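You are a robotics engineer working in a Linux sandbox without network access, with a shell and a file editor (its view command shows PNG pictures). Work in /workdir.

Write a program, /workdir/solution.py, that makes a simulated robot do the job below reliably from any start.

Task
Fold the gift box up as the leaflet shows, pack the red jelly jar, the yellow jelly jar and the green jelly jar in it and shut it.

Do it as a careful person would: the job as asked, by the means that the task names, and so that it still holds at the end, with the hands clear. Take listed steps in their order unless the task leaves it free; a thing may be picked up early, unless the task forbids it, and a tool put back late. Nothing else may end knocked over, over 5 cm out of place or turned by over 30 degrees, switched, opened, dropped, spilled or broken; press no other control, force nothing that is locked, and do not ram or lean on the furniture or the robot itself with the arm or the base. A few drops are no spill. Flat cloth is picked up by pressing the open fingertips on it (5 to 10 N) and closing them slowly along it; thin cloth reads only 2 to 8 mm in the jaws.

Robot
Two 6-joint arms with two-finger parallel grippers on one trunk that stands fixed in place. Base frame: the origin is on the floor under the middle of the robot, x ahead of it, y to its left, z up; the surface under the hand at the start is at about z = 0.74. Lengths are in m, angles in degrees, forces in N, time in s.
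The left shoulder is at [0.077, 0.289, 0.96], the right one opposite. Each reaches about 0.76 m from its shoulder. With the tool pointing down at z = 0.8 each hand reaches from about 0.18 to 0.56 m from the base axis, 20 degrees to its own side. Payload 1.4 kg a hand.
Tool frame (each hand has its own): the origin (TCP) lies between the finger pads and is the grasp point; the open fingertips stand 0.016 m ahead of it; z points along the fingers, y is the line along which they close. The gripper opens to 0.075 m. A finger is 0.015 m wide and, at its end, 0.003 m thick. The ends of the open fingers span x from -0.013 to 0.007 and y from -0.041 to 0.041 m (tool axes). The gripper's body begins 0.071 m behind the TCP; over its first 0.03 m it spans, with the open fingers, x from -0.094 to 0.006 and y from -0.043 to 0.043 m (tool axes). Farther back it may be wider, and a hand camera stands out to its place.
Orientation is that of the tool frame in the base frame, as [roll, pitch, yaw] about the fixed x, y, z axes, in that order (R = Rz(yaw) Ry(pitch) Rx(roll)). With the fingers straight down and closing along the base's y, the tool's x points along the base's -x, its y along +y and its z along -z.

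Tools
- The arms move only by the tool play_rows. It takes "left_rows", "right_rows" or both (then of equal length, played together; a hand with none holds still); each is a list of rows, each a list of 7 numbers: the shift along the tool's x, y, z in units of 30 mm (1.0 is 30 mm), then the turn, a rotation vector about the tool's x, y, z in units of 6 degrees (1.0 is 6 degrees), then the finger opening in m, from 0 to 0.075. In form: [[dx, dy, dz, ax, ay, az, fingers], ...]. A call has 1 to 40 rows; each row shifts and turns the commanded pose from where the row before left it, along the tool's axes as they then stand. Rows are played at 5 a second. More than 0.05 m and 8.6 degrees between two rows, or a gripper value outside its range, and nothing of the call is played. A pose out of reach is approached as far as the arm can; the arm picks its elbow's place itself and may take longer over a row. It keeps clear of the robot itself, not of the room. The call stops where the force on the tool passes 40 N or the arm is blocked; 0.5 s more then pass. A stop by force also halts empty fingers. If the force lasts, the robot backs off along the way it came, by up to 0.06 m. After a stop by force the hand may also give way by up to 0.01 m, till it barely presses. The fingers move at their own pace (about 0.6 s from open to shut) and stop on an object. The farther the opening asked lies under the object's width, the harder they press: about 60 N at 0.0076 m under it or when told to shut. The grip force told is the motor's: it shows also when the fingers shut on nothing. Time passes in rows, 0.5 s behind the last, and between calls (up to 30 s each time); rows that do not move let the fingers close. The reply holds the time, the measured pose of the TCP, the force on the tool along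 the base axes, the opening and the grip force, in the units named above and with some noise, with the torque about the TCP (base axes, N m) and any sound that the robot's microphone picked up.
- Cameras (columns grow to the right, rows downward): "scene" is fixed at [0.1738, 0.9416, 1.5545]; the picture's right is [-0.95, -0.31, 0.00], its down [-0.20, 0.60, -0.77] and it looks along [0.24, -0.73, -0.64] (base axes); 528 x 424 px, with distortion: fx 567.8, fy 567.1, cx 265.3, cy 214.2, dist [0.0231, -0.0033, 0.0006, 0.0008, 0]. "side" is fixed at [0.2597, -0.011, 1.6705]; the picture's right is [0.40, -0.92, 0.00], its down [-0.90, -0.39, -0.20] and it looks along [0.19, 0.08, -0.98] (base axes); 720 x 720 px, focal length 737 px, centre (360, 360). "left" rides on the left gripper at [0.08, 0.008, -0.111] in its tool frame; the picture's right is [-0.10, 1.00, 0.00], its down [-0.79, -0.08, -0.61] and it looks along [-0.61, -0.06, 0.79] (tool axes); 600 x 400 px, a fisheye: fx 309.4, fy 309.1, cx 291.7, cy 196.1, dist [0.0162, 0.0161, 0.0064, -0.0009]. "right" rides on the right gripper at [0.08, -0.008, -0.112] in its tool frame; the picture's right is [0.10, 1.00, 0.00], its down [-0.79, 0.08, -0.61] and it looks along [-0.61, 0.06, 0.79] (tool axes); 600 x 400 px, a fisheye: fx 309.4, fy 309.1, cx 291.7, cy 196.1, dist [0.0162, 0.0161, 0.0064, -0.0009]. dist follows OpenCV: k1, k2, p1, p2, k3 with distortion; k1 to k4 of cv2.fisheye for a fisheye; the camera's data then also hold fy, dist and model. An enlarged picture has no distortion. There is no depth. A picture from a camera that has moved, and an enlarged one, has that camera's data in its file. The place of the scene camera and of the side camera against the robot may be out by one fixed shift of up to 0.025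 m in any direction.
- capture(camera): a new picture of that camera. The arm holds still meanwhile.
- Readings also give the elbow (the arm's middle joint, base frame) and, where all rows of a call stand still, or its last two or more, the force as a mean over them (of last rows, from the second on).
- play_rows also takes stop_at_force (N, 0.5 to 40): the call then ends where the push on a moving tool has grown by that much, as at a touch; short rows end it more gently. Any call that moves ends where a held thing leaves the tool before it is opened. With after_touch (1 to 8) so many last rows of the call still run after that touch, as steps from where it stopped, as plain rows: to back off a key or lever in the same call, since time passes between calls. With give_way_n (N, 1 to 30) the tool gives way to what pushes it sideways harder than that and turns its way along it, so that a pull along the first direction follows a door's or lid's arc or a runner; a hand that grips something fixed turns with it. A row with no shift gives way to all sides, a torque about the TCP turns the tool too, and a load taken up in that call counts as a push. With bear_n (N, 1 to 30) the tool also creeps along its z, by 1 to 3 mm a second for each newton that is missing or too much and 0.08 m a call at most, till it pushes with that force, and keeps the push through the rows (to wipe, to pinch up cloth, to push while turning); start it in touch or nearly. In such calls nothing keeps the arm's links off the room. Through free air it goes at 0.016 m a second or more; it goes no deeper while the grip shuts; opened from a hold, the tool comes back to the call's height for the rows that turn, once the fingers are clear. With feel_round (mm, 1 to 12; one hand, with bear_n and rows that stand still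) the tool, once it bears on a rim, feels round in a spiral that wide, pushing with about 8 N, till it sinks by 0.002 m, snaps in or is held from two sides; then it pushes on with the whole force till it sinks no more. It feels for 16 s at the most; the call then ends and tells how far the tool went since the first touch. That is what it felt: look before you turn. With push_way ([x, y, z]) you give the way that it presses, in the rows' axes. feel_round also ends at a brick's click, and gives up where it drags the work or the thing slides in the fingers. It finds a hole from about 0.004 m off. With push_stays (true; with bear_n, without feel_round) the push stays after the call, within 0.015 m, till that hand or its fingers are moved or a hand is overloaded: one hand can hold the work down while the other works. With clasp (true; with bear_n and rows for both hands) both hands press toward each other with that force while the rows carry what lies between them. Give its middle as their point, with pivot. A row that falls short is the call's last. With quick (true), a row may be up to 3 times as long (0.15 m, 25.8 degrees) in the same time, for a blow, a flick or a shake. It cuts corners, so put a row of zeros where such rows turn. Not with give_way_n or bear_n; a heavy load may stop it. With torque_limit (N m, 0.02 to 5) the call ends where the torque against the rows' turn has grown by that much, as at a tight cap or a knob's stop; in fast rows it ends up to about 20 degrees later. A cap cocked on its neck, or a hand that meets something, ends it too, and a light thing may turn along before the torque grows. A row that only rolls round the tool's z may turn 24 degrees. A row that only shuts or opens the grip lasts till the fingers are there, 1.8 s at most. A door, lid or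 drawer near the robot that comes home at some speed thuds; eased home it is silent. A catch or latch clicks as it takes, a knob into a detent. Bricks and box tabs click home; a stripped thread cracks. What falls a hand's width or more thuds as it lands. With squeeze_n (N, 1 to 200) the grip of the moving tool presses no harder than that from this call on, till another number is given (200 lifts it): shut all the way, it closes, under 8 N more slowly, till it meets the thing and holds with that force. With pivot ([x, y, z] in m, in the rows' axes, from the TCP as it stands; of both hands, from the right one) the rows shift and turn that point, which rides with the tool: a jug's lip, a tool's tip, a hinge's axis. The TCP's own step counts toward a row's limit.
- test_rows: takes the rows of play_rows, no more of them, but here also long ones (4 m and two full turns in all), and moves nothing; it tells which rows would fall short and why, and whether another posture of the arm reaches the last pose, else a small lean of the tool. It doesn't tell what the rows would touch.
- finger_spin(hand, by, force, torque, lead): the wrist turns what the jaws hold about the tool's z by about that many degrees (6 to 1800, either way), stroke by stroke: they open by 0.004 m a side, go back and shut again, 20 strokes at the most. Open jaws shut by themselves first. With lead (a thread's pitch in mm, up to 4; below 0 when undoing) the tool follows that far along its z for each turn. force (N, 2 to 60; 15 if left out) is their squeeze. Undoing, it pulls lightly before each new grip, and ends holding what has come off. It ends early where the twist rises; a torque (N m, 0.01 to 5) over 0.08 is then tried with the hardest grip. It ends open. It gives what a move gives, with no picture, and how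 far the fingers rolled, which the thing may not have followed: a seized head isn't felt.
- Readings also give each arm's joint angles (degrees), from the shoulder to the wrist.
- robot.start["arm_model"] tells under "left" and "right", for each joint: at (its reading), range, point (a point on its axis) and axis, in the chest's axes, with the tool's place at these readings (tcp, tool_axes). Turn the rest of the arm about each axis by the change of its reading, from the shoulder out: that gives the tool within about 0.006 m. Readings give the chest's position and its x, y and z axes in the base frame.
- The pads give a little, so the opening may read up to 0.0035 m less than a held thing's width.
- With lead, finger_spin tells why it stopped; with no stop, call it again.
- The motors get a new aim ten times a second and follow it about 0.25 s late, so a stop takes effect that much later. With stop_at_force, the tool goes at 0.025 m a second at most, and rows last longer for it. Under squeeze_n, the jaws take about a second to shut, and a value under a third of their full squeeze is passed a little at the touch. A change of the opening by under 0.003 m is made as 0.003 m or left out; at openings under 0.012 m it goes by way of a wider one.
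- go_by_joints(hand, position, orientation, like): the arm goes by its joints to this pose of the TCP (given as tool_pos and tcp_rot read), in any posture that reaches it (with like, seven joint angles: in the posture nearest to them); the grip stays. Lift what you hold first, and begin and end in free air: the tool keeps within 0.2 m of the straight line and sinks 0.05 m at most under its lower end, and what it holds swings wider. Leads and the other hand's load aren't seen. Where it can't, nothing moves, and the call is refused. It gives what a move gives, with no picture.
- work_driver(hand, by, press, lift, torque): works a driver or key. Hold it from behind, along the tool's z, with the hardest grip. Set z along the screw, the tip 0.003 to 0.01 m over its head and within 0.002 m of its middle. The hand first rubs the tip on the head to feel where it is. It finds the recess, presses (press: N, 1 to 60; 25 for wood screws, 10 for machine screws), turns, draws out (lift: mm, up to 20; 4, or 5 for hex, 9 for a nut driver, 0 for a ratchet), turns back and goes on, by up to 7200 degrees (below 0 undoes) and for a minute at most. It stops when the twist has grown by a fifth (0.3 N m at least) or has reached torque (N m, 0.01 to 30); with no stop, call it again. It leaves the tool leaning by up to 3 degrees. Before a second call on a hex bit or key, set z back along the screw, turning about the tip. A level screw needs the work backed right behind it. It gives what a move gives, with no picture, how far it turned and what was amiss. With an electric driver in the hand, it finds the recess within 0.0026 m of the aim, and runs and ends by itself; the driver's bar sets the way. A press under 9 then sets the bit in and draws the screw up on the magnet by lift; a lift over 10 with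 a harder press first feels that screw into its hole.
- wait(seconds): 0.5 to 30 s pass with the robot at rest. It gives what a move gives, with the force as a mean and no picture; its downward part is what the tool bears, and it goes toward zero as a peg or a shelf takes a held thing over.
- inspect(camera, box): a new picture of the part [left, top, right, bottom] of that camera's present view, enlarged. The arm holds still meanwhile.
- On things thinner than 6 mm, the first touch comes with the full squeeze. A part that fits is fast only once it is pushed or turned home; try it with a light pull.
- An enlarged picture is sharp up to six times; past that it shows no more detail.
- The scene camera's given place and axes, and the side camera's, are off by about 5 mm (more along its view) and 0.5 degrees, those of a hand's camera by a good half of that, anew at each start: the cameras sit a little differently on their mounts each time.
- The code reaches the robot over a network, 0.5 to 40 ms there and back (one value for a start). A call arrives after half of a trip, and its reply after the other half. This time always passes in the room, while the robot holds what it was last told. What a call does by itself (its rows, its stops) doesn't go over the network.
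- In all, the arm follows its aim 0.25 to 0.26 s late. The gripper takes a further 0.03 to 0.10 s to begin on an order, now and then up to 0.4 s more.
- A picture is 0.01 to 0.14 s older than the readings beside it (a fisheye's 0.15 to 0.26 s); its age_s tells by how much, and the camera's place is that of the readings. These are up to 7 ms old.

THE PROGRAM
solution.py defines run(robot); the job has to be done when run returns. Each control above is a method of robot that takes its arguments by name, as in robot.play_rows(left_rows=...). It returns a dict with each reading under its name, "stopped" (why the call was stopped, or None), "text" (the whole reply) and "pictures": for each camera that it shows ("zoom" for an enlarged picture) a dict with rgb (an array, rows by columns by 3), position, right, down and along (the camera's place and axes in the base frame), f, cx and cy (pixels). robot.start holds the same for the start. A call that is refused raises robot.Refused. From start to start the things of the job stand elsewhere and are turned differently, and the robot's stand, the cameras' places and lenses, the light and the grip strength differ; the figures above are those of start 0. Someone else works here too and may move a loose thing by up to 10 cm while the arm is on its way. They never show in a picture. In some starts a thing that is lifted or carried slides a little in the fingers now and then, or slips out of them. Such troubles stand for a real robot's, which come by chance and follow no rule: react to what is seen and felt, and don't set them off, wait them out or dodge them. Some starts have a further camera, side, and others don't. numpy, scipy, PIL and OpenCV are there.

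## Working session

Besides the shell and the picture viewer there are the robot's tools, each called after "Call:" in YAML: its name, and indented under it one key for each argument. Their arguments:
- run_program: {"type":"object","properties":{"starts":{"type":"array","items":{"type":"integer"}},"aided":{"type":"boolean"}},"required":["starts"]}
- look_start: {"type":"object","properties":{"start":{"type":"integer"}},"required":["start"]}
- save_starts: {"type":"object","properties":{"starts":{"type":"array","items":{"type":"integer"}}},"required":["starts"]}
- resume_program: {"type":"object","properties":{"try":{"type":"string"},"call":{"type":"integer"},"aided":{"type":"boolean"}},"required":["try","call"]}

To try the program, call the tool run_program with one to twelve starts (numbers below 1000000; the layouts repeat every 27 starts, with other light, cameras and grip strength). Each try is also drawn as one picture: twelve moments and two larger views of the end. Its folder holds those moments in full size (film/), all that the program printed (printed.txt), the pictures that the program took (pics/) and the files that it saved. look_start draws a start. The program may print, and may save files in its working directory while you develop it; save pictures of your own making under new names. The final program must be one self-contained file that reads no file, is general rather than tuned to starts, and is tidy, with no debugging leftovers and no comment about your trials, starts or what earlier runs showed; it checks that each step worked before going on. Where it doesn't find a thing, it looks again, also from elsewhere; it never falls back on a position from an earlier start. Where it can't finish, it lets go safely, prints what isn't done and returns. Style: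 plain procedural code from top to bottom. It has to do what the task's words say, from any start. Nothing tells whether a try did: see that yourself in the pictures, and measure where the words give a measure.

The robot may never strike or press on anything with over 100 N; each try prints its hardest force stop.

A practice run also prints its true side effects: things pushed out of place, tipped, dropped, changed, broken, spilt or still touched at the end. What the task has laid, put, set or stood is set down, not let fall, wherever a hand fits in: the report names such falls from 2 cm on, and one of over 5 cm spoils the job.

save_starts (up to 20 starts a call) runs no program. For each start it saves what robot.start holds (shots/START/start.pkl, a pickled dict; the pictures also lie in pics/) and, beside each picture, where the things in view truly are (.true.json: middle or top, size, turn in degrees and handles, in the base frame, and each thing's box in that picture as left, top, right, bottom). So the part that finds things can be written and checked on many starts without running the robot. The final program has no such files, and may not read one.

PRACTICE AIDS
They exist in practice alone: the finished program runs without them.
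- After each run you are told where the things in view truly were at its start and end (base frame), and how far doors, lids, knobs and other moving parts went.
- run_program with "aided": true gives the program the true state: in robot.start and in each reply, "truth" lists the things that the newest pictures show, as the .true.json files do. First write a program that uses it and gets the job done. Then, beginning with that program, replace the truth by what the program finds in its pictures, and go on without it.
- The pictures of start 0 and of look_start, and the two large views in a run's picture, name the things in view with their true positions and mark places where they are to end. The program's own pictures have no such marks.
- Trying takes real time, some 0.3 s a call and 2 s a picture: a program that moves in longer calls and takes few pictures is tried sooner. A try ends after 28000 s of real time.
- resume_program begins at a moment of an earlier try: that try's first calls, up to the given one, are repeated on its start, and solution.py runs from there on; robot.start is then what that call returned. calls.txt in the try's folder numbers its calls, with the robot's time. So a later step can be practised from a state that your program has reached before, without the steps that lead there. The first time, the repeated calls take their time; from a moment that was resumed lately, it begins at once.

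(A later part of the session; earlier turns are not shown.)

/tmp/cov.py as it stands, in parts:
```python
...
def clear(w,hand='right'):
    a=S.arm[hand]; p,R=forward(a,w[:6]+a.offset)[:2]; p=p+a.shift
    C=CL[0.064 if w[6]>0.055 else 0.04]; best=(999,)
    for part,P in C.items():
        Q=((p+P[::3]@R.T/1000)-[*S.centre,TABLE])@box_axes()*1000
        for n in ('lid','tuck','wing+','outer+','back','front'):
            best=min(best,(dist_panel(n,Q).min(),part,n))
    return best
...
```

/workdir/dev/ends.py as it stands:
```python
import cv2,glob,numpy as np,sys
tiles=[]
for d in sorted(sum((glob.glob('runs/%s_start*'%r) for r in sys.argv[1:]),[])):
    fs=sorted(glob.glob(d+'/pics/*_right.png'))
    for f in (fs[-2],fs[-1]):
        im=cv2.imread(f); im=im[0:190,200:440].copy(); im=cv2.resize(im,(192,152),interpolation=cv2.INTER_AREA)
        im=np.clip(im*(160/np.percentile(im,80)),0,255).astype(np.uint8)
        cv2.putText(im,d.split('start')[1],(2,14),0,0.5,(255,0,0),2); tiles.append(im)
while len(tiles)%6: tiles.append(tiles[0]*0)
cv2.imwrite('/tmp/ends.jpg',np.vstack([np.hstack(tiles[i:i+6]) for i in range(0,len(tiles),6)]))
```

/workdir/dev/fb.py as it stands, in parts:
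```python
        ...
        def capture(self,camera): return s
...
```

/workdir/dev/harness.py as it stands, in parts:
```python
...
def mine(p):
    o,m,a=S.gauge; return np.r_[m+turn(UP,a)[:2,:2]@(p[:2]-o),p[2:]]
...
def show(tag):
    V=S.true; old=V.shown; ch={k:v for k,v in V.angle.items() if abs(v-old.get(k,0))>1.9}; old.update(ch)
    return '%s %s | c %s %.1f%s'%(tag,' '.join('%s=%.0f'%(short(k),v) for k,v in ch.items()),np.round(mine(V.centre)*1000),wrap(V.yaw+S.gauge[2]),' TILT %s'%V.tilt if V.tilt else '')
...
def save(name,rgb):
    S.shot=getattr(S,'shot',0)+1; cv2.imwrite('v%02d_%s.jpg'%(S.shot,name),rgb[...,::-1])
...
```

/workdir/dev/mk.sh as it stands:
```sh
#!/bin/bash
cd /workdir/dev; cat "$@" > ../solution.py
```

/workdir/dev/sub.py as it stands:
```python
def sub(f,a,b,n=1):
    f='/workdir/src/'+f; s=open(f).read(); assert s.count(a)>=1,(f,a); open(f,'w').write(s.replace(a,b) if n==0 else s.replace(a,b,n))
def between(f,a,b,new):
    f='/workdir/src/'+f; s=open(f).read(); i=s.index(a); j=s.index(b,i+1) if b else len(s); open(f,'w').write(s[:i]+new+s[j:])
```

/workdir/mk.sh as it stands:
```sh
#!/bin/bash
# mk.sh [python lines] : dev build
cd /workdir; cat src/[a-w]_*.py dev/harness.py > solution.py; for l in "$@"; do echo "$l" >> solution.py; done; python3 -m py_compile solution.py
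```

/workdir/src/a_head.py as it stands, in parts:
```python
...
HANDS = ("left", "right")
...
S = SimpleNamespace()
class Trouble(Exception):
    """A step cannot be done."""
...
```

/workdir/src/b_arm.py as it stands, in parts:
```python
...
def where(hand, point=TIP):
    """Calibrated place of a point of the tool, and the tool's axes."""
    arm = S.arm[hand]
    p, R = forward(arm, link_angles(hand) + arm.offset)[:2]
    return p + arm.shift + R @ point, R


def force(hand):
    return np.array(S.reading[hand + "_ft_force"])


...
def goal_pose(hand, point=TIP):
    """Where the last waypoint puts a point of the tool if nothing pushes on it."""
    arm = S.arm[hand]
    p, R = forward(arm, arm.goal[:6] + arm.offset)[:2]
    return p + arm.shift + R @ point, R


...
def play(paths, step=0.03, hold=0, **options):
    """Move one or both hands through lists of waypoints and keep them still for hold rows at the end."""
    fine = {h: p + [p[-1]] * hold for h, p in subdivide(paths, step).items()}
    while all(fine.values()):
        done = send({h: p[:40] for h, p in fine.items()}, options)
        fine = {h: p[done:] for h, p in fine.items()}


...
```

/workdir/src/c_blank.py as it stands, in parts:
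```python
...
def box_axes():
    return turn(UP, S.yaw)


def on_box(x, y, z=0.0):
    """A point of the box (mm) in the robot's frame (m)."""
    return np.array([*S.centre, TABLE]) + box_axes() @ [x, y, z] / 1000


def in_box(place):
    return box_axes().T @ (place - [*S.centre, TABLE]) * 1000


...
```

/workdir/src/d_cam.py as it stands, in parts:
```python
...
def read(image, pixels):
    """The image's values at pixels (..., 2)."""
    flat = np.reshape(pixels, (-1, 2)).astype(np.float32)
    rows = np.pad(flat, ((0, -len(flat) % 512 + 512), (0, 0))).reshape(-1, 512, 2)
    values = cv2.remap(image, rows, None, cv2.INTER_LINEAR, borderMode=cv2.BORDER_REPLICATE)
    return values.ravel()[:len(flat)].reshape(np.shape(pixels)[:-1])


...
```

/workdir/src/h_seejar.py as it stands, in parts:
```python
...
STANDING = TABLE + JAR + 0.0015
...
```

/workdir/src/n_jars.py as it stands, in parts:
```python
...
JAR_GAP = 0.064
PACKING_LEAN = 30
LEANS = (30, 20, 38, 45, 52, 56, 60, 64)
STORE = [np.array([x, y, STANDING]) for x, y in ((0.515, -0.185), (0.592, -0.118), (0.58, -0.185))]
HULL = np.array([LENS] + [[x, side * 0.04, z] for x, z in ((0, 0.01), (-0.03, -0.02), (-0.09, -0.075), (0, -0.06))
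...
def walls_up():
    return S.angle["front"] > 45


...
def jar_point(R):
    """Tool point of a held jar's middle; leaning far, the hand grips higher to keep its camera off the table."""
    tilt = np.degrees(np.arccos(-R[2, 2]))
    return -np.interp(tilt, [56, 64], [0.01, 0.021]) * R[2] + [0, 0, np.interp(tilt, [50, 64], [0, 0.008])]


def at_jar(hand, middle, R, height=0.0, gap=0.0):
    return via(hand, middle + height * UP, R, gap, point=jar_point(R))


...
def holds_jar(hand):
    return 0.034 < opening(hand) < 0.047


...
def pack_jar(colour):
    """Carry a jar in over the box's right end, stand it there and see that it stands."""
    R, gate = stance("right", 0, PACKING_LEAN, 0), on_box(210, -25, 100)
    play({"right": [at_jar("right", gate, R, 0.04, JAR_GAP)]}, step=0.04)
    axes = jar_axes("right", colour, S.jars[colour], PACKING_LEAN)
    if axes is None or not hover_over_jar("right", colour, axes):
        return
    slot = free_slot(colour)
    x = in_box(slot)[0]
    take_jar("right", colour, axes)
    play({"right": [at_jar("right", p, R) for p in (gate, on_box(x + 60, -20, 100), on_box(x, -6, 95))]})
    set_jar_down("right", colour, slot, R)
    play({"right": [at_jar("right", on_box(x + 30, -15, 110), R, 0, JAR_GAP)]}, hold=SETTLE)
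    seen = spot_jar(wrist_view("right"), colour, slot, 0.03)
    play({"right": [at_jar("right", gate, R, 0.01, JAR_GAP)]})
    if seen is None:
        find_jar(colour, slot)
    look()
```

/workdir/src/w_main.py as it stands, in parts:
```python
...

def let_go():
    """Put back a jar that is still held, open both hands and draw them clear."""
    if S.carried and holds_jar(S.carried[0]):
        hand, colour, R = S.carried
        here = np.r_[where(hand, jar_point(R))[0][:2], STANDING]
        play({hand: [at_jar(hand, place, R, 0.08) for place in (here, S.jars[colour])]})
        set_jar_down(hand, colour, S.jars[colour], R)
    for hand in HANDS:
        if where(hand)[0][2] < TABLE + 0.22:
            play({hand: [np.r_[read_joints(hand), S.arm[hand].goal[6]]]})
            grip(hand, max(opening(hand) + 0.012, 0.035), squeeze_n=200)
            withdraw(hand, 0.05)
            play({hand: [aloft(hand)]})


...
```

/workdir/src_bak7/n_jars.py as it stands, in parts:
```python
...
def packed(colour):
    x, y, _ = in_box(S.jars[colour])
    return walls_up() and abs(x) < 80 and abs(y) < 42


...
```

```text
truly, at the start (base frame, m): gift box middle [0.501, 0.097, 0.741], turned -130.0 degrees; red jelly jar middle [0.408, -0.158, 0.761], turned -5.0 degrees; gift box inside top [0.504, 0.094, 0.742], turned -130.0 degrees; yellow jelly jar middle [0.517, -0.159, 0.761], turned -148.0 degrees; green jelly jar middle [0.659, -0.159, 0.761], turned -140.0 degrees; gift box right front ear middle [0.369, 0.062, 0.741], turned to -0.0 degrees (shut 90.0, open 0.0); gift box right outer wall middle [0.423, 0.005, 0.741], turned to 0.0 degrees (shut 90.0, open 0.0); gift box right wall top middle [0.403, -0.019, 0.741], turned to -0.0 degrees (shut 90.0, open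 0.0); gift box front wall middle [0.44, 0.148, 0.741], turned to -0.0 degrees (shut 90.0, open 0.0); gift box right inner wall middle [0.383, -0.043, 0.741], turned to -0.0 degrees (shut 90.0, open 0.0); gift box right back ear middle [0.489, -0.039, 0.741], turned to -0.0 degrees (shut 90.0, open 0.0); gift box left front ear middle [0.512, 0.232, 0.741], turned to -0.0 degrees (shut 90.0, open 0.0); gift box back wall middle [0.562, 0.045, 0.741], turned to 0.0 degrees (shut 90.0, open 0.0); gift box left outer wall middle [0.578, 0.188, 0.741], turned to 0.0 degrees (shut 90.0, open 0.0); gift box right lid wing middle [0.556, -0.086, 0.741], turned to -0.0 degrees (shut 90.0, open 0.0); gift box left wall top middle [0.598, 0.212, 0.741], turned to -0.0 degrees (shut 90.0, open 0.0)
truly, at the end (base frame, m): gift box middle [0.411, 0.041, 0.741], turned -89.0 degrees; red jelly jar middle [0.409, 0.09, 0.763], turned 20.0 degrees; yellow jelly jar middle [0.411, 0.041, 0.763], turned -75.0 degrees; green jelly jar middle [0.412, -0.005, 0.763], turned -92.0 degrees; gift box left wall top middle [0.409, 0.13, 0.799], turned to 87.9 degrees (shut 90.0, open 0.0); gift box left front ear middle [0.38, 0.129, 0.769], turned to 89.4 degrees (shut 90.0, open 0.0); gift box left outer wall middle [0.409, 0.132, 0.77], turned to 89.5 degrees (shut 90.0, open 0.0); gift box left inner wall middle [0.409, 0.127, 0.771], turned to 91.4 degrees (shut 90.0, open 0.0); gift box left lid wing middle [0.409, 0.12, 0.776], turned to 99.1 degrees (shut 90.0, open 0.0); gift box left back ear middle [0.437, 0.13, 0.768], turned to 89.5 degrees (shut 90.0, open 0.0); gift box right wall top middle [0.413, -0.048, 0.799], turned to 89.2 degrees (shut 90.0, open 0.0); gift box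 lid middle [0.411, 0.041, 0.797], turned to 91.1 degrees (shut 90.0, open 0.0); gift box front wall middle [0.36, 0.04, 0.77], turned to 89.1 degrees (shut 90.0, open 0.0); gift box tuck flap middle [0.362, 0.04, 0.769], turned to 88.5 degrees (shut 90.0, open 0.0); gift box right front ear middle [0.384, -0.048, 0.769], turned to 89.4 degrees (shut 90.0, open 0.0); gift box right outer wall middle [0.413, -0.05, 0.77], turned to 89.5 degrees (shut 90.0, open 0.0)
truly, parts that move: gift box right front ear turns from 90 (shut) to 0 (open) degrees: -0 at the start, -21.4 to 166.6 on the way, 89.4 at the end; gift box right outer wall turns from 90 (shut) to 0 (open) degrees: 0 at the start, -1.1 to 90 on the way, 89.5 at the end; gift box right wall top turns from 90 (shut) to 0 (open) degrees: -0 at the start, -0 to 100.4 on the way, 89.2 at the end; gift box front wall turns from 90 (shut) to 0 (open) degrees: -0 at the start, -0 to 146.9 on the way, 89.1 at the end; gift box right inner wall turns from 90 (shut) to 0 (open) degrees: -0 at the start, -0.1 to 99.2 on the way, 90.1 at the end; gift box right back ear turns from 90 (shut) to 0 (open) degrees: -0 at the start, -20.8 to 158.2 on the way, 89.5 at the end; gift box left front ear turns from 90 (shut) to 0 (open) degrees: -0 at the start, -21.4 to 167.7 on the way, 89.4 at the end; gift box back wall turns from 90 (shut) to 0 (open) degrees: 0 at the start, -0.1 to 149.6 on the way, 91.3 at the end
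The box is folded, packed and shut.

start 553: the program ran to its end; ended at 1066 s after 546 calls; force stops 0; side effects: none; picture: runs/132_start553/film.png
truly, at the start (base frame, m): gift box middle [0.431, 0.096, 0.741], turned -43.0 degrees; red jelly jar middle [0.361, -0.238, 0.761], turned -151.0 degrees; gift box inside top [0.434, 0.099, 0.742], turned -43.0 degrees; yellow jelly jar middle [0.326, -0.147, 0.761], turned -49.0 degrees; green jelly jar middle [0.455, -0.248, 0.761], turned 158.0 degrees; gift box left front ear middle [0.297, 0.114, 0.741], turned to -0.0 degrees (shut 90.0, open 0.0); gift box front wall middle [0.377, 0.038, 0.741], turned to -0.0 degrees (shut 90.0, open 0.0); gift box left outer wall middle [0.343, 0.178, 0.741], turned to 0.0 degrees (shut 90.0, open 0.0); gift box left wall top middle [0.32, 0.199, 0.741], turned to -0.0 degrees (shut 90.0, open 0.0); gift box left inner wall middle [0.298, 0.22, 0.741], turned to -0.0 degrees (shut 90.0, open 0.0); gift box left back ear middle [0.404, 0.229, 0.741], turned to -0.0 degrees (shut 90.0, open 0.0); gift box right front ear middle [0.458, -0.037, 0.741], turned to -0.0 degrees (shut 90.0, open 0.0); gift box back wall middle [0.486, 0.154, 0.741], turned to 0.0 degrees (shut 90.0, open 0.0); gift box right outer wall middle [0.519, 0.014, 0.741], turned to 0.0 degrees (shut 90.0, open 0.0); gift box right wall top middle [0.542, -0.007, 0.741], turned to -0.0 degrees (shut 90.0, open 0.0); gift box left lid wing middle [0.464, 0.284, 0.741], turned to -0.0 degrees (shut 90.0, open 0.0)
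truly, at the end (base frame, m): gift box middle [0.421, 0.048, 0.741], turned -86.0 degrees; red jelly jar middle [0.416, 0.093, 0.763], turned -55.0 degrees; gift box inside top [0.425, 0.048, 0.742], turned -86.0 degrees; yellow jelly jar middle [0.418, 0.049, 0.763], turned -3.0 degrees; green jelly jar middle [0.422, 0.0, 0.763], turned -115.0 degrees; gift box left wall top middle [0.415, 0.136, 0.799], turned to 89.4 degrees (shut 90.0, open 0.0); gift box left front ear middle [0.386, 0.134, 0.769], turned to 89.4 degrees (shut 90.0, open 0.0); cross bar middle [0.408, 0.639, 0.748], turned 0.0 degrees; gift box left outer wall middle [0.415, 0.139, 0.77], turned to 89.5 degrees (shut 90.0, open 0.0); gift box left inner wall middle [0.415, 0.133, 0.771], turned to 89.9 degrees (shut 90.0, open 0.0); gift box left lid wing middle [0.416, 0.127, 0.776], turned to 99.0 degrees (shut 90.0, open 0.0); gift box left back ear middle [0.443, 0.138, 0.768], turned to 89.5 degrees (shut 90.0, open 0.0); gift box lid middle [0.421, 0.048, 0.797], turned to 91.1 degrees (shut 90.0, open 0.0); gift box right wall top middle [0.427, -0.041, 0.799], turned to 88.9 degrees (shut 90.0, open 0.0); gift box front wall middle [0.37, 0.044, 0.77], turned to 89.1 degrees (shut 90.0, open 0.0); gift box tuck flap middle [0.372, 0.044, 0.769], turned to 88.5 degrees (shut 90.0, open 0.0)
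truly, parts that move: gift box left front ear turns from 90 (shut) to 0 (open) degrees: -0 at the start, -22.9 to 168 on the way, 89.4 at the end; gift box front wall turns from 90 (shut) to 0 (open) degrees: -0 at the start, -0 to 147.4 on the way, 89.1 at the end; gift box left outer wall turns from 90 (shut) to 0 (open) degrees: 0 at the start, 0 to 90.3 on the way, 89.5 at the end; gift box left wall top turns from 90 (shut) to 0 (open) degrees: -0 at the start, -0 to 100.6 on the way, 89.4 at the end; gift box left inner wall turns from 90 (shut) to 0 (open) degrees: -0 at the start, -0 to 99.3 on the way, 89.9 at the end; gift box left back ear turns from 90 (shut) to 0 (open) degrees: -0 at the start, -22.2 to 170 on the way, 89.5 at the end; gift box right front ear turns from 90 (shut) to 0 (open) degrees: -0 at the start, -22.9 to 167.2 on the way, 89.4 at the end; gift box back wall turns from 90 (shut) to 0 (open) degrees: 0 at the start, -0.1 to 150.1 on the way, 91.3 at the end
The box is folded, packed and shut.

start 556: the program ran to its end; ended at 1024 s after 533 calls; force stops 0; side effects: none; picture: runs/132_start556/film.png
truly, at the start (base frame, m): gift box middle [0.469, 0.11, 0.741], turned 9.0 degrees; red jelly jar middle [0.495, -0.151, 0.761], turned 155.0 degrees; gift box inside top [0.469, 0.114, 0.742], turned 9.0 degrees; yellow jelly jar middle [0.404, -0.191, 0.761], turned 135.0 degrees; green jelly jar middle [0.584, -0.109, 0.761], turned 75.0 degrees; gift box left wall top middle [0.32, 0.085, 0.741], turned to -0.0 degrees (shut 90.0, open 0.0); gift box left outer wall middle [0.351, 0.09, 0.741], turned to -0.0 degrees (shut 90.0, open 0.0); gift box left inner wall middle [0.29, 0.08, 0.741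], turned to -0.0 degrees (shut 90.0, open 0.0); gift box left back ear middle [0.347, 0.169, 0.741], turned to -0.0 degrees (shut 90.0, open 0.0); gift box left front ear middle [0.373, 0.015, 0.741], turned to -0.0 degrees (shut 90.0, open 0.0); gift box left lid wing middle [0.34, 0.251, 0.741], turned to -0.0 degrees (shut 90.0, open 0.0); gift box back wall middle [0.456, 0.189, 0.741], turned to -0.0 degrees (shut 90.0, open 0.0); gift box lid middle [0.443, 0.267, 0.741], turned to -0.0 degrees (shut 90.0, open 0.0); gift box front wall middle [0.482, 0.031, 0.741], turned to -0.0 degrees (shut 90.0, open 0.0); gift box tuck flap middle [0.431, 0.341, 0.741], turned to 0.0 degrees (shut 90.0, open 0.0); gift box right back ear middle [0.566, 0.205, 0.741], turned to -0.0 degrees (shut 90.0, open 0.0)
truly, at the end (base frame, m): gift box middle [0.407, 0.041, 0.741], turned -88.0 degrees; red jelly jar middle [0.404, 0.09, 0.763], turned -133.0 degrees; gift box inside top [0.411, 0.041, 0.742], turned -88.0 degrees; yellow jelly jar middle [0.405, 0.045, 0.763], turned -151.0 degrees; green jelly jar middle [0.408, -0.004, 0.763], turned 146.0 degrees; gift box left wall top middle [0.404, 0.129, 0.799], turned to 90.2 degrees (shut 90.0, open 0.0); gift box left front ear middle [0.375, 0.128, 0.769], turned to 89.5 degrees (shut 90.0, open 0.0); gift box left outer wall middle [0.404, 0.132, 0.77], turned to 89.5 degrees (shut 90.0, open 0.0); gift box left inner wall middle [0.405, 0.127, 0.771], turned to 89.1 degrees (shut 90.0, open 0.0); gift box left lid wing middle [0.404, 0.12, 0.776], turned to 99.0 degrees (shut 90.0, open 0.0); gift box left back ear middle [0.433, 0.13, 0.768], turned to 89.5 degrees (shut 90.0, open 0.0); gift box right wall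 top middle [0.41, -0.048, 0.799], turned to 88.8 degrees (shut 90.0, open 0.0); gift box right front ear middle [0.381, -0.049, 0.769], turned to 89.4 degrees (shut 90.0, open 0.0); gift box lid middle [0.407, 0.041, 0.797], turned to 91.1 degrees (shut 90.0, open 0.0); gift box front wall middle [0.356, 0.039, 0.77], turned to 89.1 degrees (shut 90.0, open 0.0); gift box tuck flap middle [0.358, 0.039, 0.769], turned to 88.5 degrees (shut 90.0, open 0.0)
truly, parts that move: gift box left wall top turns from 90 (shut) to 0 (open) degrees: -0 at the start, -0 to 100.3 on the way, 90.2 at the end; gift box left outer wall turns from 90 (shut) to 0 (open) degrees: -0 at the start, -0.1 to 89.8 on the way, 89.5 at the end; gift box left inner wall turns from 90 (shut) to 0 (open) degrees: -0 at the start, -0 to 108.6 on the way, 89.1 at the end; gift box left back ear turns from 90 (shut) to 0 (open) degrees: -0 at the start, -15.2 to 167.7 on the way, 89.5 at the end; gift box left front ear turns from 90 (shut) to 0 (open) degrees: -0 at the start, -18.8 to 168.9 on the way, 89.5 at the end; gift box left lid wing turns from 90 (shut) to 0 (open) degrees: -0 at the start, -0 to 172 on the way, 99 at the end; gift box back wall turns from 90 (shut) to 0 (open) degrees: -0 at the start, -0.1 to 148 on the way, 91.3 at the end; gift box lid turns from 90 (shut) to 0 (open) degrees: -0 at the start, -40.6 to 91.1 on the way, 91.1 at the end
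The box is folded, packed and shut.

start 558: the program ran to its end; ended at 1201 s after 627 calls; force stops 0; side effects: none; picture: runs/132_start558/film.png
truly, at the start (base frame, m): gift box middle [0.446, 0.103, 0.741], turned -112.0 degrees; red jelly jar middle [0.353, -0.189, 0.761], turned 41.0 degrees; gift box inside top [0.45, 0.102, 0.742], turned -112.0 degrees; yellow jelly jar middle [0.648, -0.108, 0.761], turned -123.0 degrees; green jelly jar middle [0.451, -0.12, 0.761], turned 62.0 degrees; gift box front wall middle [0.372, 0.133, 0.741], turned to -0.0 degrees (shut 90.0, open 0.0); gift box left front ear middle [0.415, 0.235, 0.741], turned to -0.0 degrees (shut 90.0, open 0.0); gift box right inner wall middle [0.378, -0.065, 0.741], turned to -0.0 degrees (shut 90.0, open 0.0); gift box right front ear middle [0.332, 0.03, 0.741], turned to -0.0 degrees (shut 90.0, open 0.0); gift box left outer wall middle [0.491, 0.214, 0.741], turned to 0.0 degrees (shut 90.0, open 0.0); gift box right wall top middle [0.389, -0.037, 0.741], turned to -0.0 degrees (shut 90.0, open 0.0); gift box left wall top middle [0.503, 0.243, 0.741], turned to -0.0 degrees (shut 90.0, open 0.0); gift box right outer wall middle [0.401, -0.008, 0.741], turned to 0.0 degrees (shut 90.0, open 0.0); gift box back wall middle [0.52, 0.073, 0.741], turned to 0.0 degrees (shut 90.0, open 0.0); gift box left inner wall middle [0.514, 0.272, 0.741], turned to -0.0 degrees (shut 90.0, open 0.0); gift box left back ear middle [0.56, 0.176, 0.741], turned to -0.0 degrees (shut 90.0, open 0.0)
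truly, at the end (base frame, m): gift box middle [0.405, 0.043, 0.741], turned -89.0 degrees; red jelly jar middle [0.403, 0.089, 0.763], turned 125.0 degrees; yellow jelly jar middle [0.401, 0.047, 0.763], turned -49.0 degrees; green jelly jar middle [0.403, -0.001, 0.763], turned 129.0 degrees; gift box left wall top middle [0.403, 0.132, 0.799], turned to 89.8 degrees (shut 90.0, open 0.0); gift box left front ear middle [0.374, 0.131, 0.769], turned to 89.4 degrees (shut 90.0, open 0.0); gift box left outer wall middle [0.403, 0.134, 0.77], turned to 89.5 degrees (shut 90.0, open 0.0); gift box left inner wall middle [0.403, 0.129, 0.771], turned to 89.5 degrees (shut 90.0, open 0.0); gift box left lid wing middle [0.403, 0.122, 0.776], turned to 98.9 degrees (shut 90.0, open 0.0); gift box left back ear middle [0.431, 0.132, 0.768], turned to 89.5 degrees (shut 90.0, open 0.0); gift box right wall top middle [0.407, -0.046, 0.799], turned to 89.2 degrees (shut 90.0, open 0.0); gift box right front ear middle [0.377, -0.046, 0.769], turned to 89.4 degrees (shut 90.0, open 0.0); cross bar middle [0.458, 0.689, 0.748], turned 0.0 degrees; gift box lid middle [0.405, 0.043, 0.797], turned to 91.1 degrees (shut 90.0, open 0.0); gift box front wall middle [0.353, 0.042, 0.77], turned to 89.1 degrees (shut 90.0, open 0.0); gift box tuck flap middle [0.355, 0.042, 0.769], turned to 88.5 degrees (shut 90.0, open 0.0)
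truly, parts that move: gift box front wall turns from 90 (shut) to 0 (open) degrees: -0 at the start, -0 to 148.3 on the way, 89.1 at the end; gift box left front ear turns from 90 (shut) to 0 (open) degrees: -0 at the start, -25.4 to 166.7 on the way, 89.4 at the end; gift box right inner wall turns from 90 (shut) to 0 (open) degrees: -0 at the start, -0.1 to 102.7 on the way, 90.1 at the end; gift box right front ear turns from 90 (shut) to 0 (open) degrees: -0 at the start, -25.4 to 166.4 on the way, 89.4 at the end; gift box left outer wall turns from 90 (shut) to 0 (open) degrees: 0 at the start, -0.1 to 90 on the way, 89.5 at the end; gift box right wall top turns from 90 (shut) to 0 (open) degrees: -0 at the start, -0 to 100.4 on the way, 89.2 at the end; gift box left wall top turns from 90 (shut) to 0 (open) degrees: -0 at the start, -0 to 100.3 on the way, 89.8 at the end; gift box right outer wall turns from 90 (shut) to 0 (open) degrees: 0 at the start, 0 to 90.3 on the way, 89.5 at the end
Trying again, as the yellow jar caught on something.
The box is folded, packed and shut.
```

```bash
cd /workdir && python3 dev/ends.py 132; cat runs/132_start558/printed.txt; wc -l runs/132_start558/calls.txt; ls runs/132_start558 runs/132_start558/pics | head -30; cut -c1-150 runs/132_start558/calls.txt | tail -3
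```

```text
Trying again, as the yellow jar caught on something.
The box is folded, packed and shut.
627 runs/132_start558/calls.txt
runs/132_start558:
calls.txt
film
film.png
pics
printed.txt
solution.py

runs/132_start558/pics:
000_left.json
000_left.png
000_right.json
000_right.png
000_scene.json
000_scene.png
000_side.json
000_side.png
006_left.json
006_left.png
008_left.json
008_left.png
011_left.json
011_left.png
013_left.json
013_left.png
015_left.json
015_left.png
018_left.json
018_left.png
020_left.json
625 1198.8 s go_by_joints
626 1199.5 s go_by_joints
627 1200.8 s play_rows
```

View /tmp/ends.jpg

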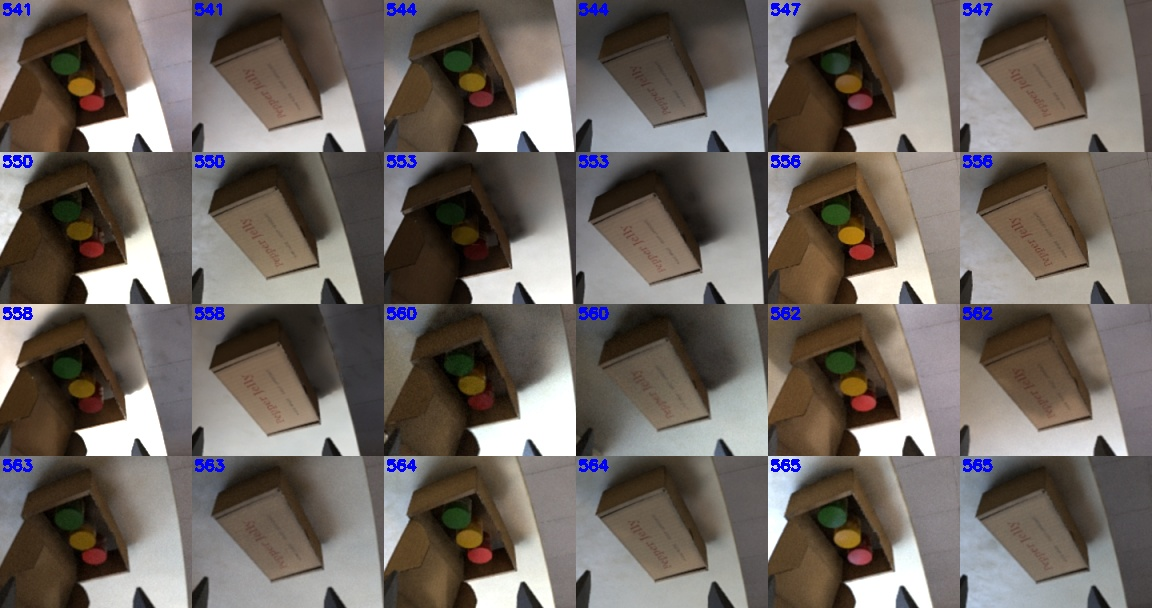

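```bash
cd /workdir && cat dev/ends.py; for s in 547 558 563 564; do echo == $s; grep -v "s \(play_rows\|capture\|go_by_joints\)$" runs/132_start$s/calls.txt | head -5; grep go_by_joints runs/132_start$s/calls.txt | tr '\n' ';'; echo; done; ls runs/132_start558/pics | grep png | tr '\n' ' ' | sed 's/.png//g;s/_right/r/g;s/_left/l/g'
```

```text
import cv2,glob,numpy as np,sys
tiles=[]
for d in sorted(sum((glob.glob('runs/%s_start*'%r) for r in sys.argv[1:]),[])):
    fs=sorted(glob.glob(d+'/pics/*_right.png'))
    for f in (fs[-2],fs[-1]):
        im=cv2.imread(f); im=im[0:190,200:440].copy(); im=cv2.resize(im,(192,152),interpolation=cv2.INTER_AREA)
        im=np.clip(im*(160/np.percentile(im,80)),0,255).astype(np.uint8)
        cv2.putText(im,d.split('start')[1],(2,14),0,0.5,(255,0,0),2); tiles.append(im)
while len(tiles)%6: tiles.append(tiles[0]*0)
cv2.imwrite('/tmp/ends.jpg',np.vstack([np.hstack(tiles[i:i+6]) for i in range(0,len(tiles),6)]))
== 547
2 3.2 s go_by_joints;3 3.9 s go_by_joints;198 320.7 s go_by_joints;199 321.4 s go_by_joints;216 352.3 s go_by_joints;217 353.0 s go_by_joints;549 1082.5 s go_by_joints;550 1083.3 s go_by_joints;
== 558
2 2.7 s go_by_joints;3 3.5 s go_by_joints;625 1198.8 s go_by_joints;626 1199.5 s go_by_joints;
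== 563
2 3.0 s go_by_joints;3 3.7 s go_by_joints;444 815.4 s go_by_joints;445 816.1 s go_by_joints;473 872.7 s go_by_joints;474 873.5 s go_by_joints;608 1176.1 s go_by_joints;609 1176.9 s go_by_joints;
== 564
2 2.9 s go_by_joints;3 3.6 s go_by_joints;626 1193.1 s go_by_joints;627 1193.8 s go_by_joints;
000l 000r 000_scene 000_side 006l 008l 011l 013l 015l 018l 020l 022l 025l 027l 030l 032l 035l 037l 041r 043r 045r 048r 050r 052r 055r 057r 060r 062r 064r 067r 069r 071r 075l 076r 080r 083r 085r 088r 090r 093r 137r 149r 160r 172l 173r 188l 189r 204l 205r 222l 223r 237l 238r 253l 254r 269l 270r 283l 284r 309l 310r 333l 334r 347l 348r 376l 377r 390l 391r 419l 420r 434l 435r 462l 463r 489l 490r 505l 506r 518l 519r 523r 534r 537l 538r 542r 560l 561r 575l 576r 589l 590r 594r 605r 608l 609r 613r 623r 626l 627r 641l 642r 656l 657r 667l 668r 681l 682r 
```

```bash
cd /workdir && python3 - <<'EOF'
import cv2,numpy as np,glob
def tile(f,t):
    im=cv2.imread(f); im=cv2.resize(im,(420,280),interpolation=cv2.INTER_AREA); im=np.clip(im*(170/np.percentile(im,80)),0,255).astype(np.uint8)
    cv2.putText(im,t,(4,18),0,0.6,(255,0,0),2); return im
T=[tile('runs/132_start558/pics/%s_right.png'%n,'558 '+n) for n in ('538','542','561','576','594','605')]
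cv2.imwrite('/tmp/a.jpg',np.vstack([np.hstack(T[:3]),np.hstack(T[3:])]))
EOF
for s in 547 563 564; do ls runs/132_start$s/pics | grep png | tr '\n' ' ' | sed 's/.png//g;s/_right/r/g;s/_left/l/g' | cut -c150-; echo; done; sed -n '530,560p' runs/132_start558/calls.txt | head -2; head -c 600 runs/132_start558/pics/542_right.json
```

```text
064r 067r 069r 072r 076l 077r 081r 083r 086r 088r 091r 093r 136r 148r 159r 171l 172r 185l 186r 200l 201r 215l 216r 235l 236r 254l 255r 282l 283r 306l 307r 320l 321r 349l 350r 363l 364r 392l 393r 408l 409r 435l 436r 463l 464r 478l 479r 492l 493r 497r 508r 511l 512r 516r 526r 529l 530r 535r 545r 548l 549r 563l 564r 578l 579r 589l 590r 602l 603r 

065r 067r 070r 072r 076l 077r 081r 084r 086r 089r 091r 135r 145l 146r 150r 152r 164r 175r 187l 188r 202l 203r 220l 221r 237l 238r 255l 256r 269l 270r 284l 285r 298l 299r 312l 313r 339l 340r 364l 365r 378l 379r 407l 408r 420l 421r 449l 450r 465l 466r 493l 494r 523l 524r 541l 542r 555l 556r 560r 570r 573l 574r 578r 589r 592l 593r 597r 608r 611l 612r 625l 626r 640l 641r 651l 652r 664l 665r 

065r 068r 070r 073r 077l 078r 082r 084r 087r 089r 092r 094r 135r 147r 158r 170l 171r 185l 186r 203l 204r 220l 221r 234l 235r 250l 251r 265l 266r 280l 281r 306l 307r 331l 332r 345l 346r 374l 375r 388l 389r 417l 418r 432l 433r 460l 461r 487l 488r 503l 504r 516l 517r 521r 531l 532r 536r 549l 550r 553r 573l 574r 579r 589r 592l 593r 597r 608r 611l 612r 616r 626r 629l 630r 644l 645r 659l 660r 670l 671r 683l 684r 

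530 982.2 s play_rows
531 983.1 s play_rows
{"position": [0.4532, -0.1677, 0.9145], "right": [-0.3875, 0.9217, -0.0167], "down": [0.3168, 0.1501, 0.9365], "along": [0.8658, 0.3577, -0.3501], "f": 309.4, "cx": 291.7, "cy": 196.1, "fy": 309.1, "dist": [0.0162, 0.0161, 0.0064, -0.0009], "model": "fisheye", "age_s": 0.228}
```

View /tmp/a.jpg

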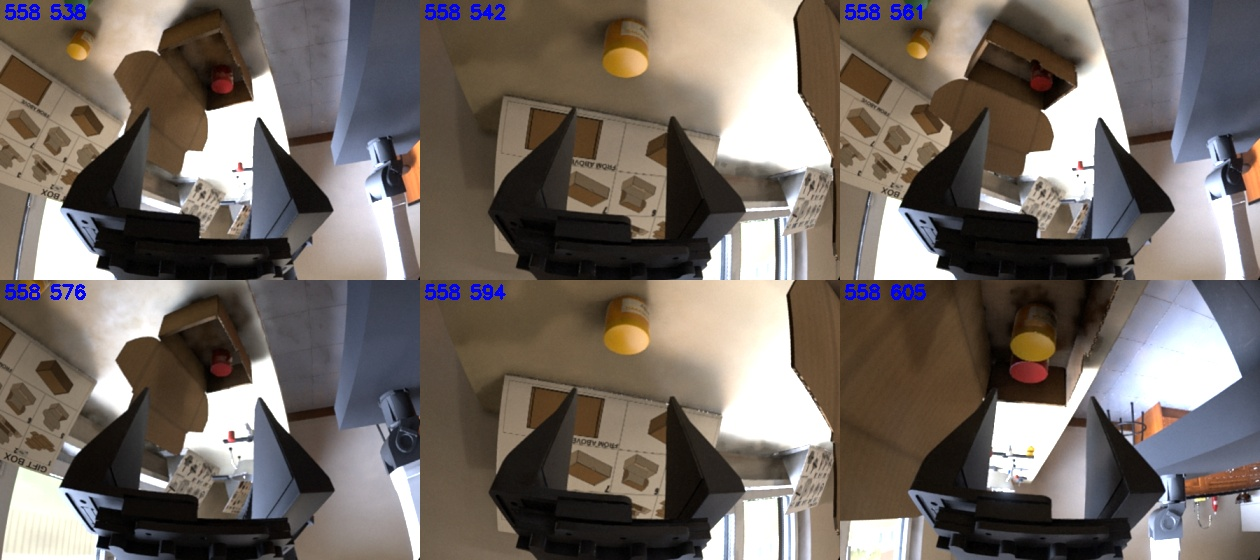

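```bash
cd /workdir && cat > dev/x14.py <<'EOF'
_sjd=set_jar_down
def set_jar_down(hand,colour,middle,R):
    try: _sjd(hand,colour,middle,R)
    except Trouble:
        print('   CAUGHT at',np.round(in_box(where(hand,jar_point(R))[0])),'slot',np.round(in_box(middle)),'F',force(hand),'packed',{c:np.round(p) for c,p in S.packed.items()})
        for cam in ('right','scene'): save('caught_'+cam,S.robot.capture(camera=cam)['pictures'][cam]['rgb'])
        print('   ',show('caught'),{c:np.round(in_box(mine(p))) for c,p in S.true.jars.items()})
        raise
_ls=learn_sag
def learn_sag(hand,share=0.7):
    if S.carried and walls_up(): print('   down',S.carried[1],np.round((where(hand)[0]-goal_pose(hand)[0])@box_axes()*1000,1),np.round(force(hand)))
    _ls(hand,share)
_pj=pack_jar
def pack_jar(colour):
    _pj(colour)
    if colour in S.packed and S.aided: print('   packed',colour,np.round(S.packed[colour]),{c:np.round(in_box(mine(p)),1) for c,p in S.true.jars.items() if c in S.packed})
EOF
./mk.sh "$(cat dev/x14.py)" "del STAGES[5:]"
```

```text
(no output)
```

Call:
run_program:
  starts: [558]
  aided: true

```text
start 558: the program ran to its end; ended at 1016 s after 549 calls; force stops 1, the hardest at 40 N; side effects: none; picture: runs/133_start558/film.png
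truly, at the start (base frame, m): gift box middle [0.446, 0.103, 0.741], turned -112.0 degrees; red jelly jar middle [0.353, -0.189, 0.761], turned 41.0 degrees; gift box inside top [0.45, 0.102, 0.742], turned -112.0 degrees; yellow jelly jar middle [0.648, -0.108, 0.761], turned -123.0 degrees; green jelly jar middle [0.451, -0.12, 0.761], turned 62.0 degrees; gift box front wall middle [0.372, 0.133, 0.741], turned to -0.0 degrees (shut 90.0, open 0.0); gift box left front ear middle [0.415, 0.235, 0.741], turned to -0.0 degrees (shut 90.0, open 0.0); gift box right inner wall middle [0.378, -0.065, 0.741], turned to -0.0 degrees (shut 90.0, open 0.0); gift box right front ear middle [0.332, 0.03, 0.741], turned to -0.0 degrees (shut 90.0, open 0.0); gift box left outer wall middle [0.491, 0.214, 0.741], turned to 0.0 degrees (shut 90.0, open 0.0); gift box right wall top middle [0.389, -0.037, 0.741], turned to -0.0 degrees (shut 90.0, open 0.0); gift box left wall top middle [0.503, 0.243, 0.741], turned to -0.0 degrees (shut 90.0, open 0.0); gift box right outer wall middle [0.401, -0.008, 0.741], turned to 0.0 degrees (shut 90.0, open 0.0); gift box back wall middle [0.52, 0.073, 0.741], turned to 0.0 degrees (shut 90.0, open 0.0); gift box left inner wall middle [0.514, 0.272, 0.741], turned to -0.0 degrees (shut 90.0, open 0.0); gift box left back ear middle [0.56, 0.176, 0.741], turned to -0.0 degrees (shut 90.0, open 0.0)
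truly, at the end (base frame, m): gift box middle [0.394, 0.038, 0.741], turned -89.0 degrees; red jelly jar middle [0.392, 0.086, 0.763], turned 126.0 degrees; yellow jelly jar middle [0.391, 0.043, 0.763], turned -50.0 degrees; green jelly jar middle [0.393, -0.008, 0.763], turned 128.0 degrees; gift box left lid wing middle [0.463, 0.143, 0.847], turned to 1.2 degrees (shut 90.0, open 0.0); gift box left wall top middle [0.393, 0.127, 0.799], turned to 89.6 degrees (shut 90.0, open 0.0); gift box left front ear middle [0.365, 0.126, 0.768], turned to 89.4 degrees (shut 90.0, open 0.0); gift box left outer wall middle [0.393, 0.129, 0.77], turned to 89.5 degrees (shut 90.0, open 0.0); gift box left inner wall middle [0.394, 0.124, 0.771], turned to 89.7 degrees (shut 90.0, open 0.0); gift box left back ear middle [0.423, 0.127, 0.769], turned to 89.4 degrees (shut 90.0, open 0.0); gift box right lid wing middle [0.465, -0.065, 0.847], turned to 0.7 degrees (shut 90.0, open 0.0); gift box right wall top middle [0.395, -0.051, 0.799], turned to 88.6 degrees (shut 90.0, open 0.0); gift box right front ear middle [0.367, -0.051, 0.768], turned to 89.4 degrees (shut 90.0, open 0.0); gift box right outer wall middle [0.395, -0.053, 0.77], turned to 89.5 degrees (shut 90.0, open 0.0); cross bar middle [0.458, 0.689, 0.748], turned 0.0 degrees; gift box tuck flap middle [0.486, 0.039, 0.918], turned to 12.5 degrees (shut 90.0, open 0.0)
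truly, parts that move: gift box front wall turns from 90 (shut) to 0 (open) degrees: -0 at the start, -0 to 147.6 on the way, 89.9 at the end; gift box left front ear turns from 90 (shut) to 0 (open) degrees: -0 at the start, -23.4 to 166.3 on the way, 89.4 at the end; gift box right inner wall turns from 90 (shut) to 0 (open) degrees: -0 at the start, -0.1 to 108.4 on the way, 90.7 at the end; gift box right front ear turns from 90 (shut) to 0 (open) degrees: -0 at the start, -23.4 to 166.7 on the way, 89.4 at the end; gift box left outer wall turns from 90 (shut) to 0 (open) degrees: 0 at the start, -0.2 to 89.9 on the way, 89.5 at the end; gift box right wall top turns from 90 (shut) to 0 (open) degrees: -0 at the start, -0 to 100.4 on the way, 88.6 at the end; gift box left wall top turns from 90 (shut) to 0 (open) degrees: -0 at the start, -0 to 102 on the way, 89.6 at the end; gift box right outer wall turns from 90 (shut) to 0 (open) degrees: 0 at the start, -0.4 to 90 on the way, 89.5 at the end
6.  36.] -89.6 |  | err [-0.   0.3] 0.1 tuck+5 wing++4 frE-+4 sh 0.99 
      @548 t1016
   packed green [44. -2. 23.] {'red': array([-47.9,  -1.4,  23. ]), 'yellow': array([-4.9, -2.9, 23. ]), 'green': array([46.1, -1.5, 23. ])}
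      @548 t1016
DONE
fr=90 bk=89 lid=-20 tuck=12 frE+=89 bkE+=89 wing+=1 outer+=90 top+=89 inner+=91 frE-=89 bkE-=89 wing-=1 outer-=90 top-=90 inner-=90
cpu 28 real 665
```

```bash
cd /workdir && cut -c1-220 runs/133_start558/printed.txt | tail -32
```

```text
#26 straighten_back bk=90 | c [422.  39.] -88.8 |  | err [-0.9 -0. ] 0.1 tuck+5 wing++4 sh 0.99 
      @414 t744
   ! 429 close_sides:1840/close_side:1831/roll_side:1402/clinch:1416 ['heard: click']
#27 roll_side fr=90 frE-=89 outer-=90 top-=90 inner-=90 | c [423.  37.] -89.0 |  | err [-0.3  0.7] -0.1 tuck+5 wing++4 frE-+4 sh 0.99 
      @440 t797
   ! 455 close_sides:1840/close_side:1831/roll_side:1402/clinch:1416 ['heard: click']
#28 roll_side frE+=89 outer+=90 top+=89 | c [426.  40.] -87.8 | inner+=90 | err [-1.  -0.1] -0.1 tuck+5 wing++4 frE-+4 sh 0.99 
      @466 t850
      @466 t850
#29 lean_lid_back bk=88 lid=-18 tuck=12 inner+=91 | c [427.  40.] -87.1 |  | err [-0.4 -0.4] -0.1 tuck+5 wing++4 frE-+4 sh 1.00 
      @481 t883
#30 place_box  | c [396.  36.] -89.6 |  | err [0.2 0.2] 0.1 tuck+5 wing++4 frE-+4 sh 1.00 
      @494 t905
   down red [ 4.2 -0.5 -1.7] [-1.  0. -1.]
#32 jar red 0.03 seen [0.395 0.078 0.768] true [0.394 0.082 0.763] err [ 0.4 -4. ] 0
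#33 pack_jar  | c [396.  36.] -89.6 |  | err [-0.7  0.5] 0.0 tuck+5 wing++4 frE-+4 sh 1.00 
      @512 t943
   packed red [-48.  -2.  23.] {'red': array([-45.7,  -0.8,  23. ])}
   down yellow [ 0.6 -1.8 -1.4] [-0.  1.  0.]
#35 jar yellow 0.03 seen [0.393 0.036 0.767] true [0.393 0.041 0.763] err [-0.4 -5. ] 0
#36 pack_jar  | c [396.  36.] -89.6 |  | err [-0.1  0.4] 0.0 tuck+5 wing++4 frE-+4 sh 0.99 
      @530 t979
   packed yellow [-2. -2. 23.] {'red': array([-47.7,  -1.3,  23. ]), 'yellow': array([-4.7, -2.8, 23. ])}
   down green [1.8 3.  3.4] [-1.  1. -1.]
#39 pack_jar  | c [396.  36.] -89.6 |  | err [-0.   0.3] 0.1 tuck+5 wing++4 frE-+4 sh 0.99 
      @548 t1016
   packed green [44. -2. 23.] {'red': array([-47.9,  -1.4,  23. ]), 'yellow': array([-4.9, -2.9, 23. ]), 'green': array([46.1, -1.5, 23. ])}
      @548 t1016
DONE
fr=90 bk=89 lid=-20 tuck=12 frE+=89 bkE+=89 wing+=1 outer+=90 top+=89 inner+=91 frE-=89 bkE-=89 wing-=1 outer-=90 top-=90 inner-=90
cpu 28 real 665
                                                                                                                                                                                                                            
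```

```bash
cd /workdir && cat > /tmp/e6.py <<'EOF'
exec(open('/workdir/dev/sub.py').read())
sub('n_jars.py','''PACKING_LEAN = 30
''','''PACKING_LEAN = 30
GATE = (210, -25, 100)
''')
sub('n_jars.py','0), on_box(210, -25, 100)','0), on_box(*GATE)')
sub('n_jars.py','''    """Carry a jar in over the box's right end, stand it there and see that it stands."""''',
'''    """Carry a jar in over the box's right end, lower it well clear of its neighbour and see that it stands."""''')
sub('n_jars.py','''    play({"right": [at_jar("right", p, R) for p in (gate, on_box(x + 60, -20, 100), on_box(x, -6, 95))]})
''','''    play({"right": [at_jar("right", p, R) for p in (gate, on_box(x + 60, -20, 100), on_box(x + 9, -6, 95))]})
    play({"right": [at_jar("right", on_box(x + 9, -2, 50), R)]}, step=0.02, hold=1)
''')
between('w_main.py','def let_go():','    for hand in HANDS:\n        if where','''def put_back(hand, colour, R):
    """Take a held jar back to where it came from, round the open lid."""
    here, axes = where(hand, jar_point(R))
    way = [np.r_[here[:2], STANDING + 0.08]] + [on_box(*GATE)] * int(walls_up())
    play({hand: [at_jar(hand, place, axes) for place in way] + [at_jar(hand, S.jars[colour], R, 0.06)]})
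    set_jar_down(hand, colour, S.jars[colour], R)


def let_go():
    """Put back a jar that is still held, open both hands and draw them clear."""
    if S.carried and holds_jar(S.carried[0]):
        put_back(*S.carried)
''')
sub('w_main.py','''    way = [np.r_[here[:2], STANDING + 0.08]] + [on_box(*GATE)] * int(walls_up())
''','''    way = [np.r_[here[:2], STANDING + 0.08]] + ([on_box(*GATE)] if walls_up() else [])
''')
EOF
python3 /tmp/e6.py; cat > dev/x15.py <<'EOF'
_sjd2=set_jar_down; FORCED=set()
def set_jar_down(hand,colour,middle,R):
    if abs(in_box(middle)[0])<80 and abs(in_box(middle)[1])<40 and colour not in FORCED:
        FORCED.add(colour); raise Trouble('forced catch '+colour)
    _sjd2(hand,colour,middle,R)
EOF
./mk.sh "$(cat dev/x14.py)" "$(cat dev/x15.py)"; sed -n '1,30p' src/w_main.py
```

```text
# ---------------------------------------------------------------- the job
EAR_IN = 77
LIFTED = 9


def put_back(hand, colour, R):
    """Take a held jar back to where it came from, round the open lid."""
    here, axes = where(hand, jar_point(R))
    way = [np.r_[here[:2], STANDING + 0.08]] + ([on_box(*GATE)] if walls_up() else [])
    play({hand: [at_jar(hand, place, axes) for place in way] + [at_jar(hand, S.jars[colour], R, 0.06)]})
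    set_jar_down(hand, colour, S.jars[colour], R)


def let_go():
    """Put back a jar that is still held, open both hands and draw them clear."""
    if S.carried and holds_jar(S.carried[0]):
        put_back(*S.carried)
    for hand in HANDS:
        if where(hand)[0][2] < TABLE + 0.22:
            play({hand: [np.r_[read_joints(hand), S.arm[hand].goal[6]]]})
            grip(hand, max(opening(hand) + 0.012, 0.035), squeeze_n=200)
            withdraw(hand, 0.05)
            play({hand: [aloft(hand)]})


def come_clear():
    """Get both hands back to their parking places, whatever has happened."""
    for _ in range(4):
        try:
```

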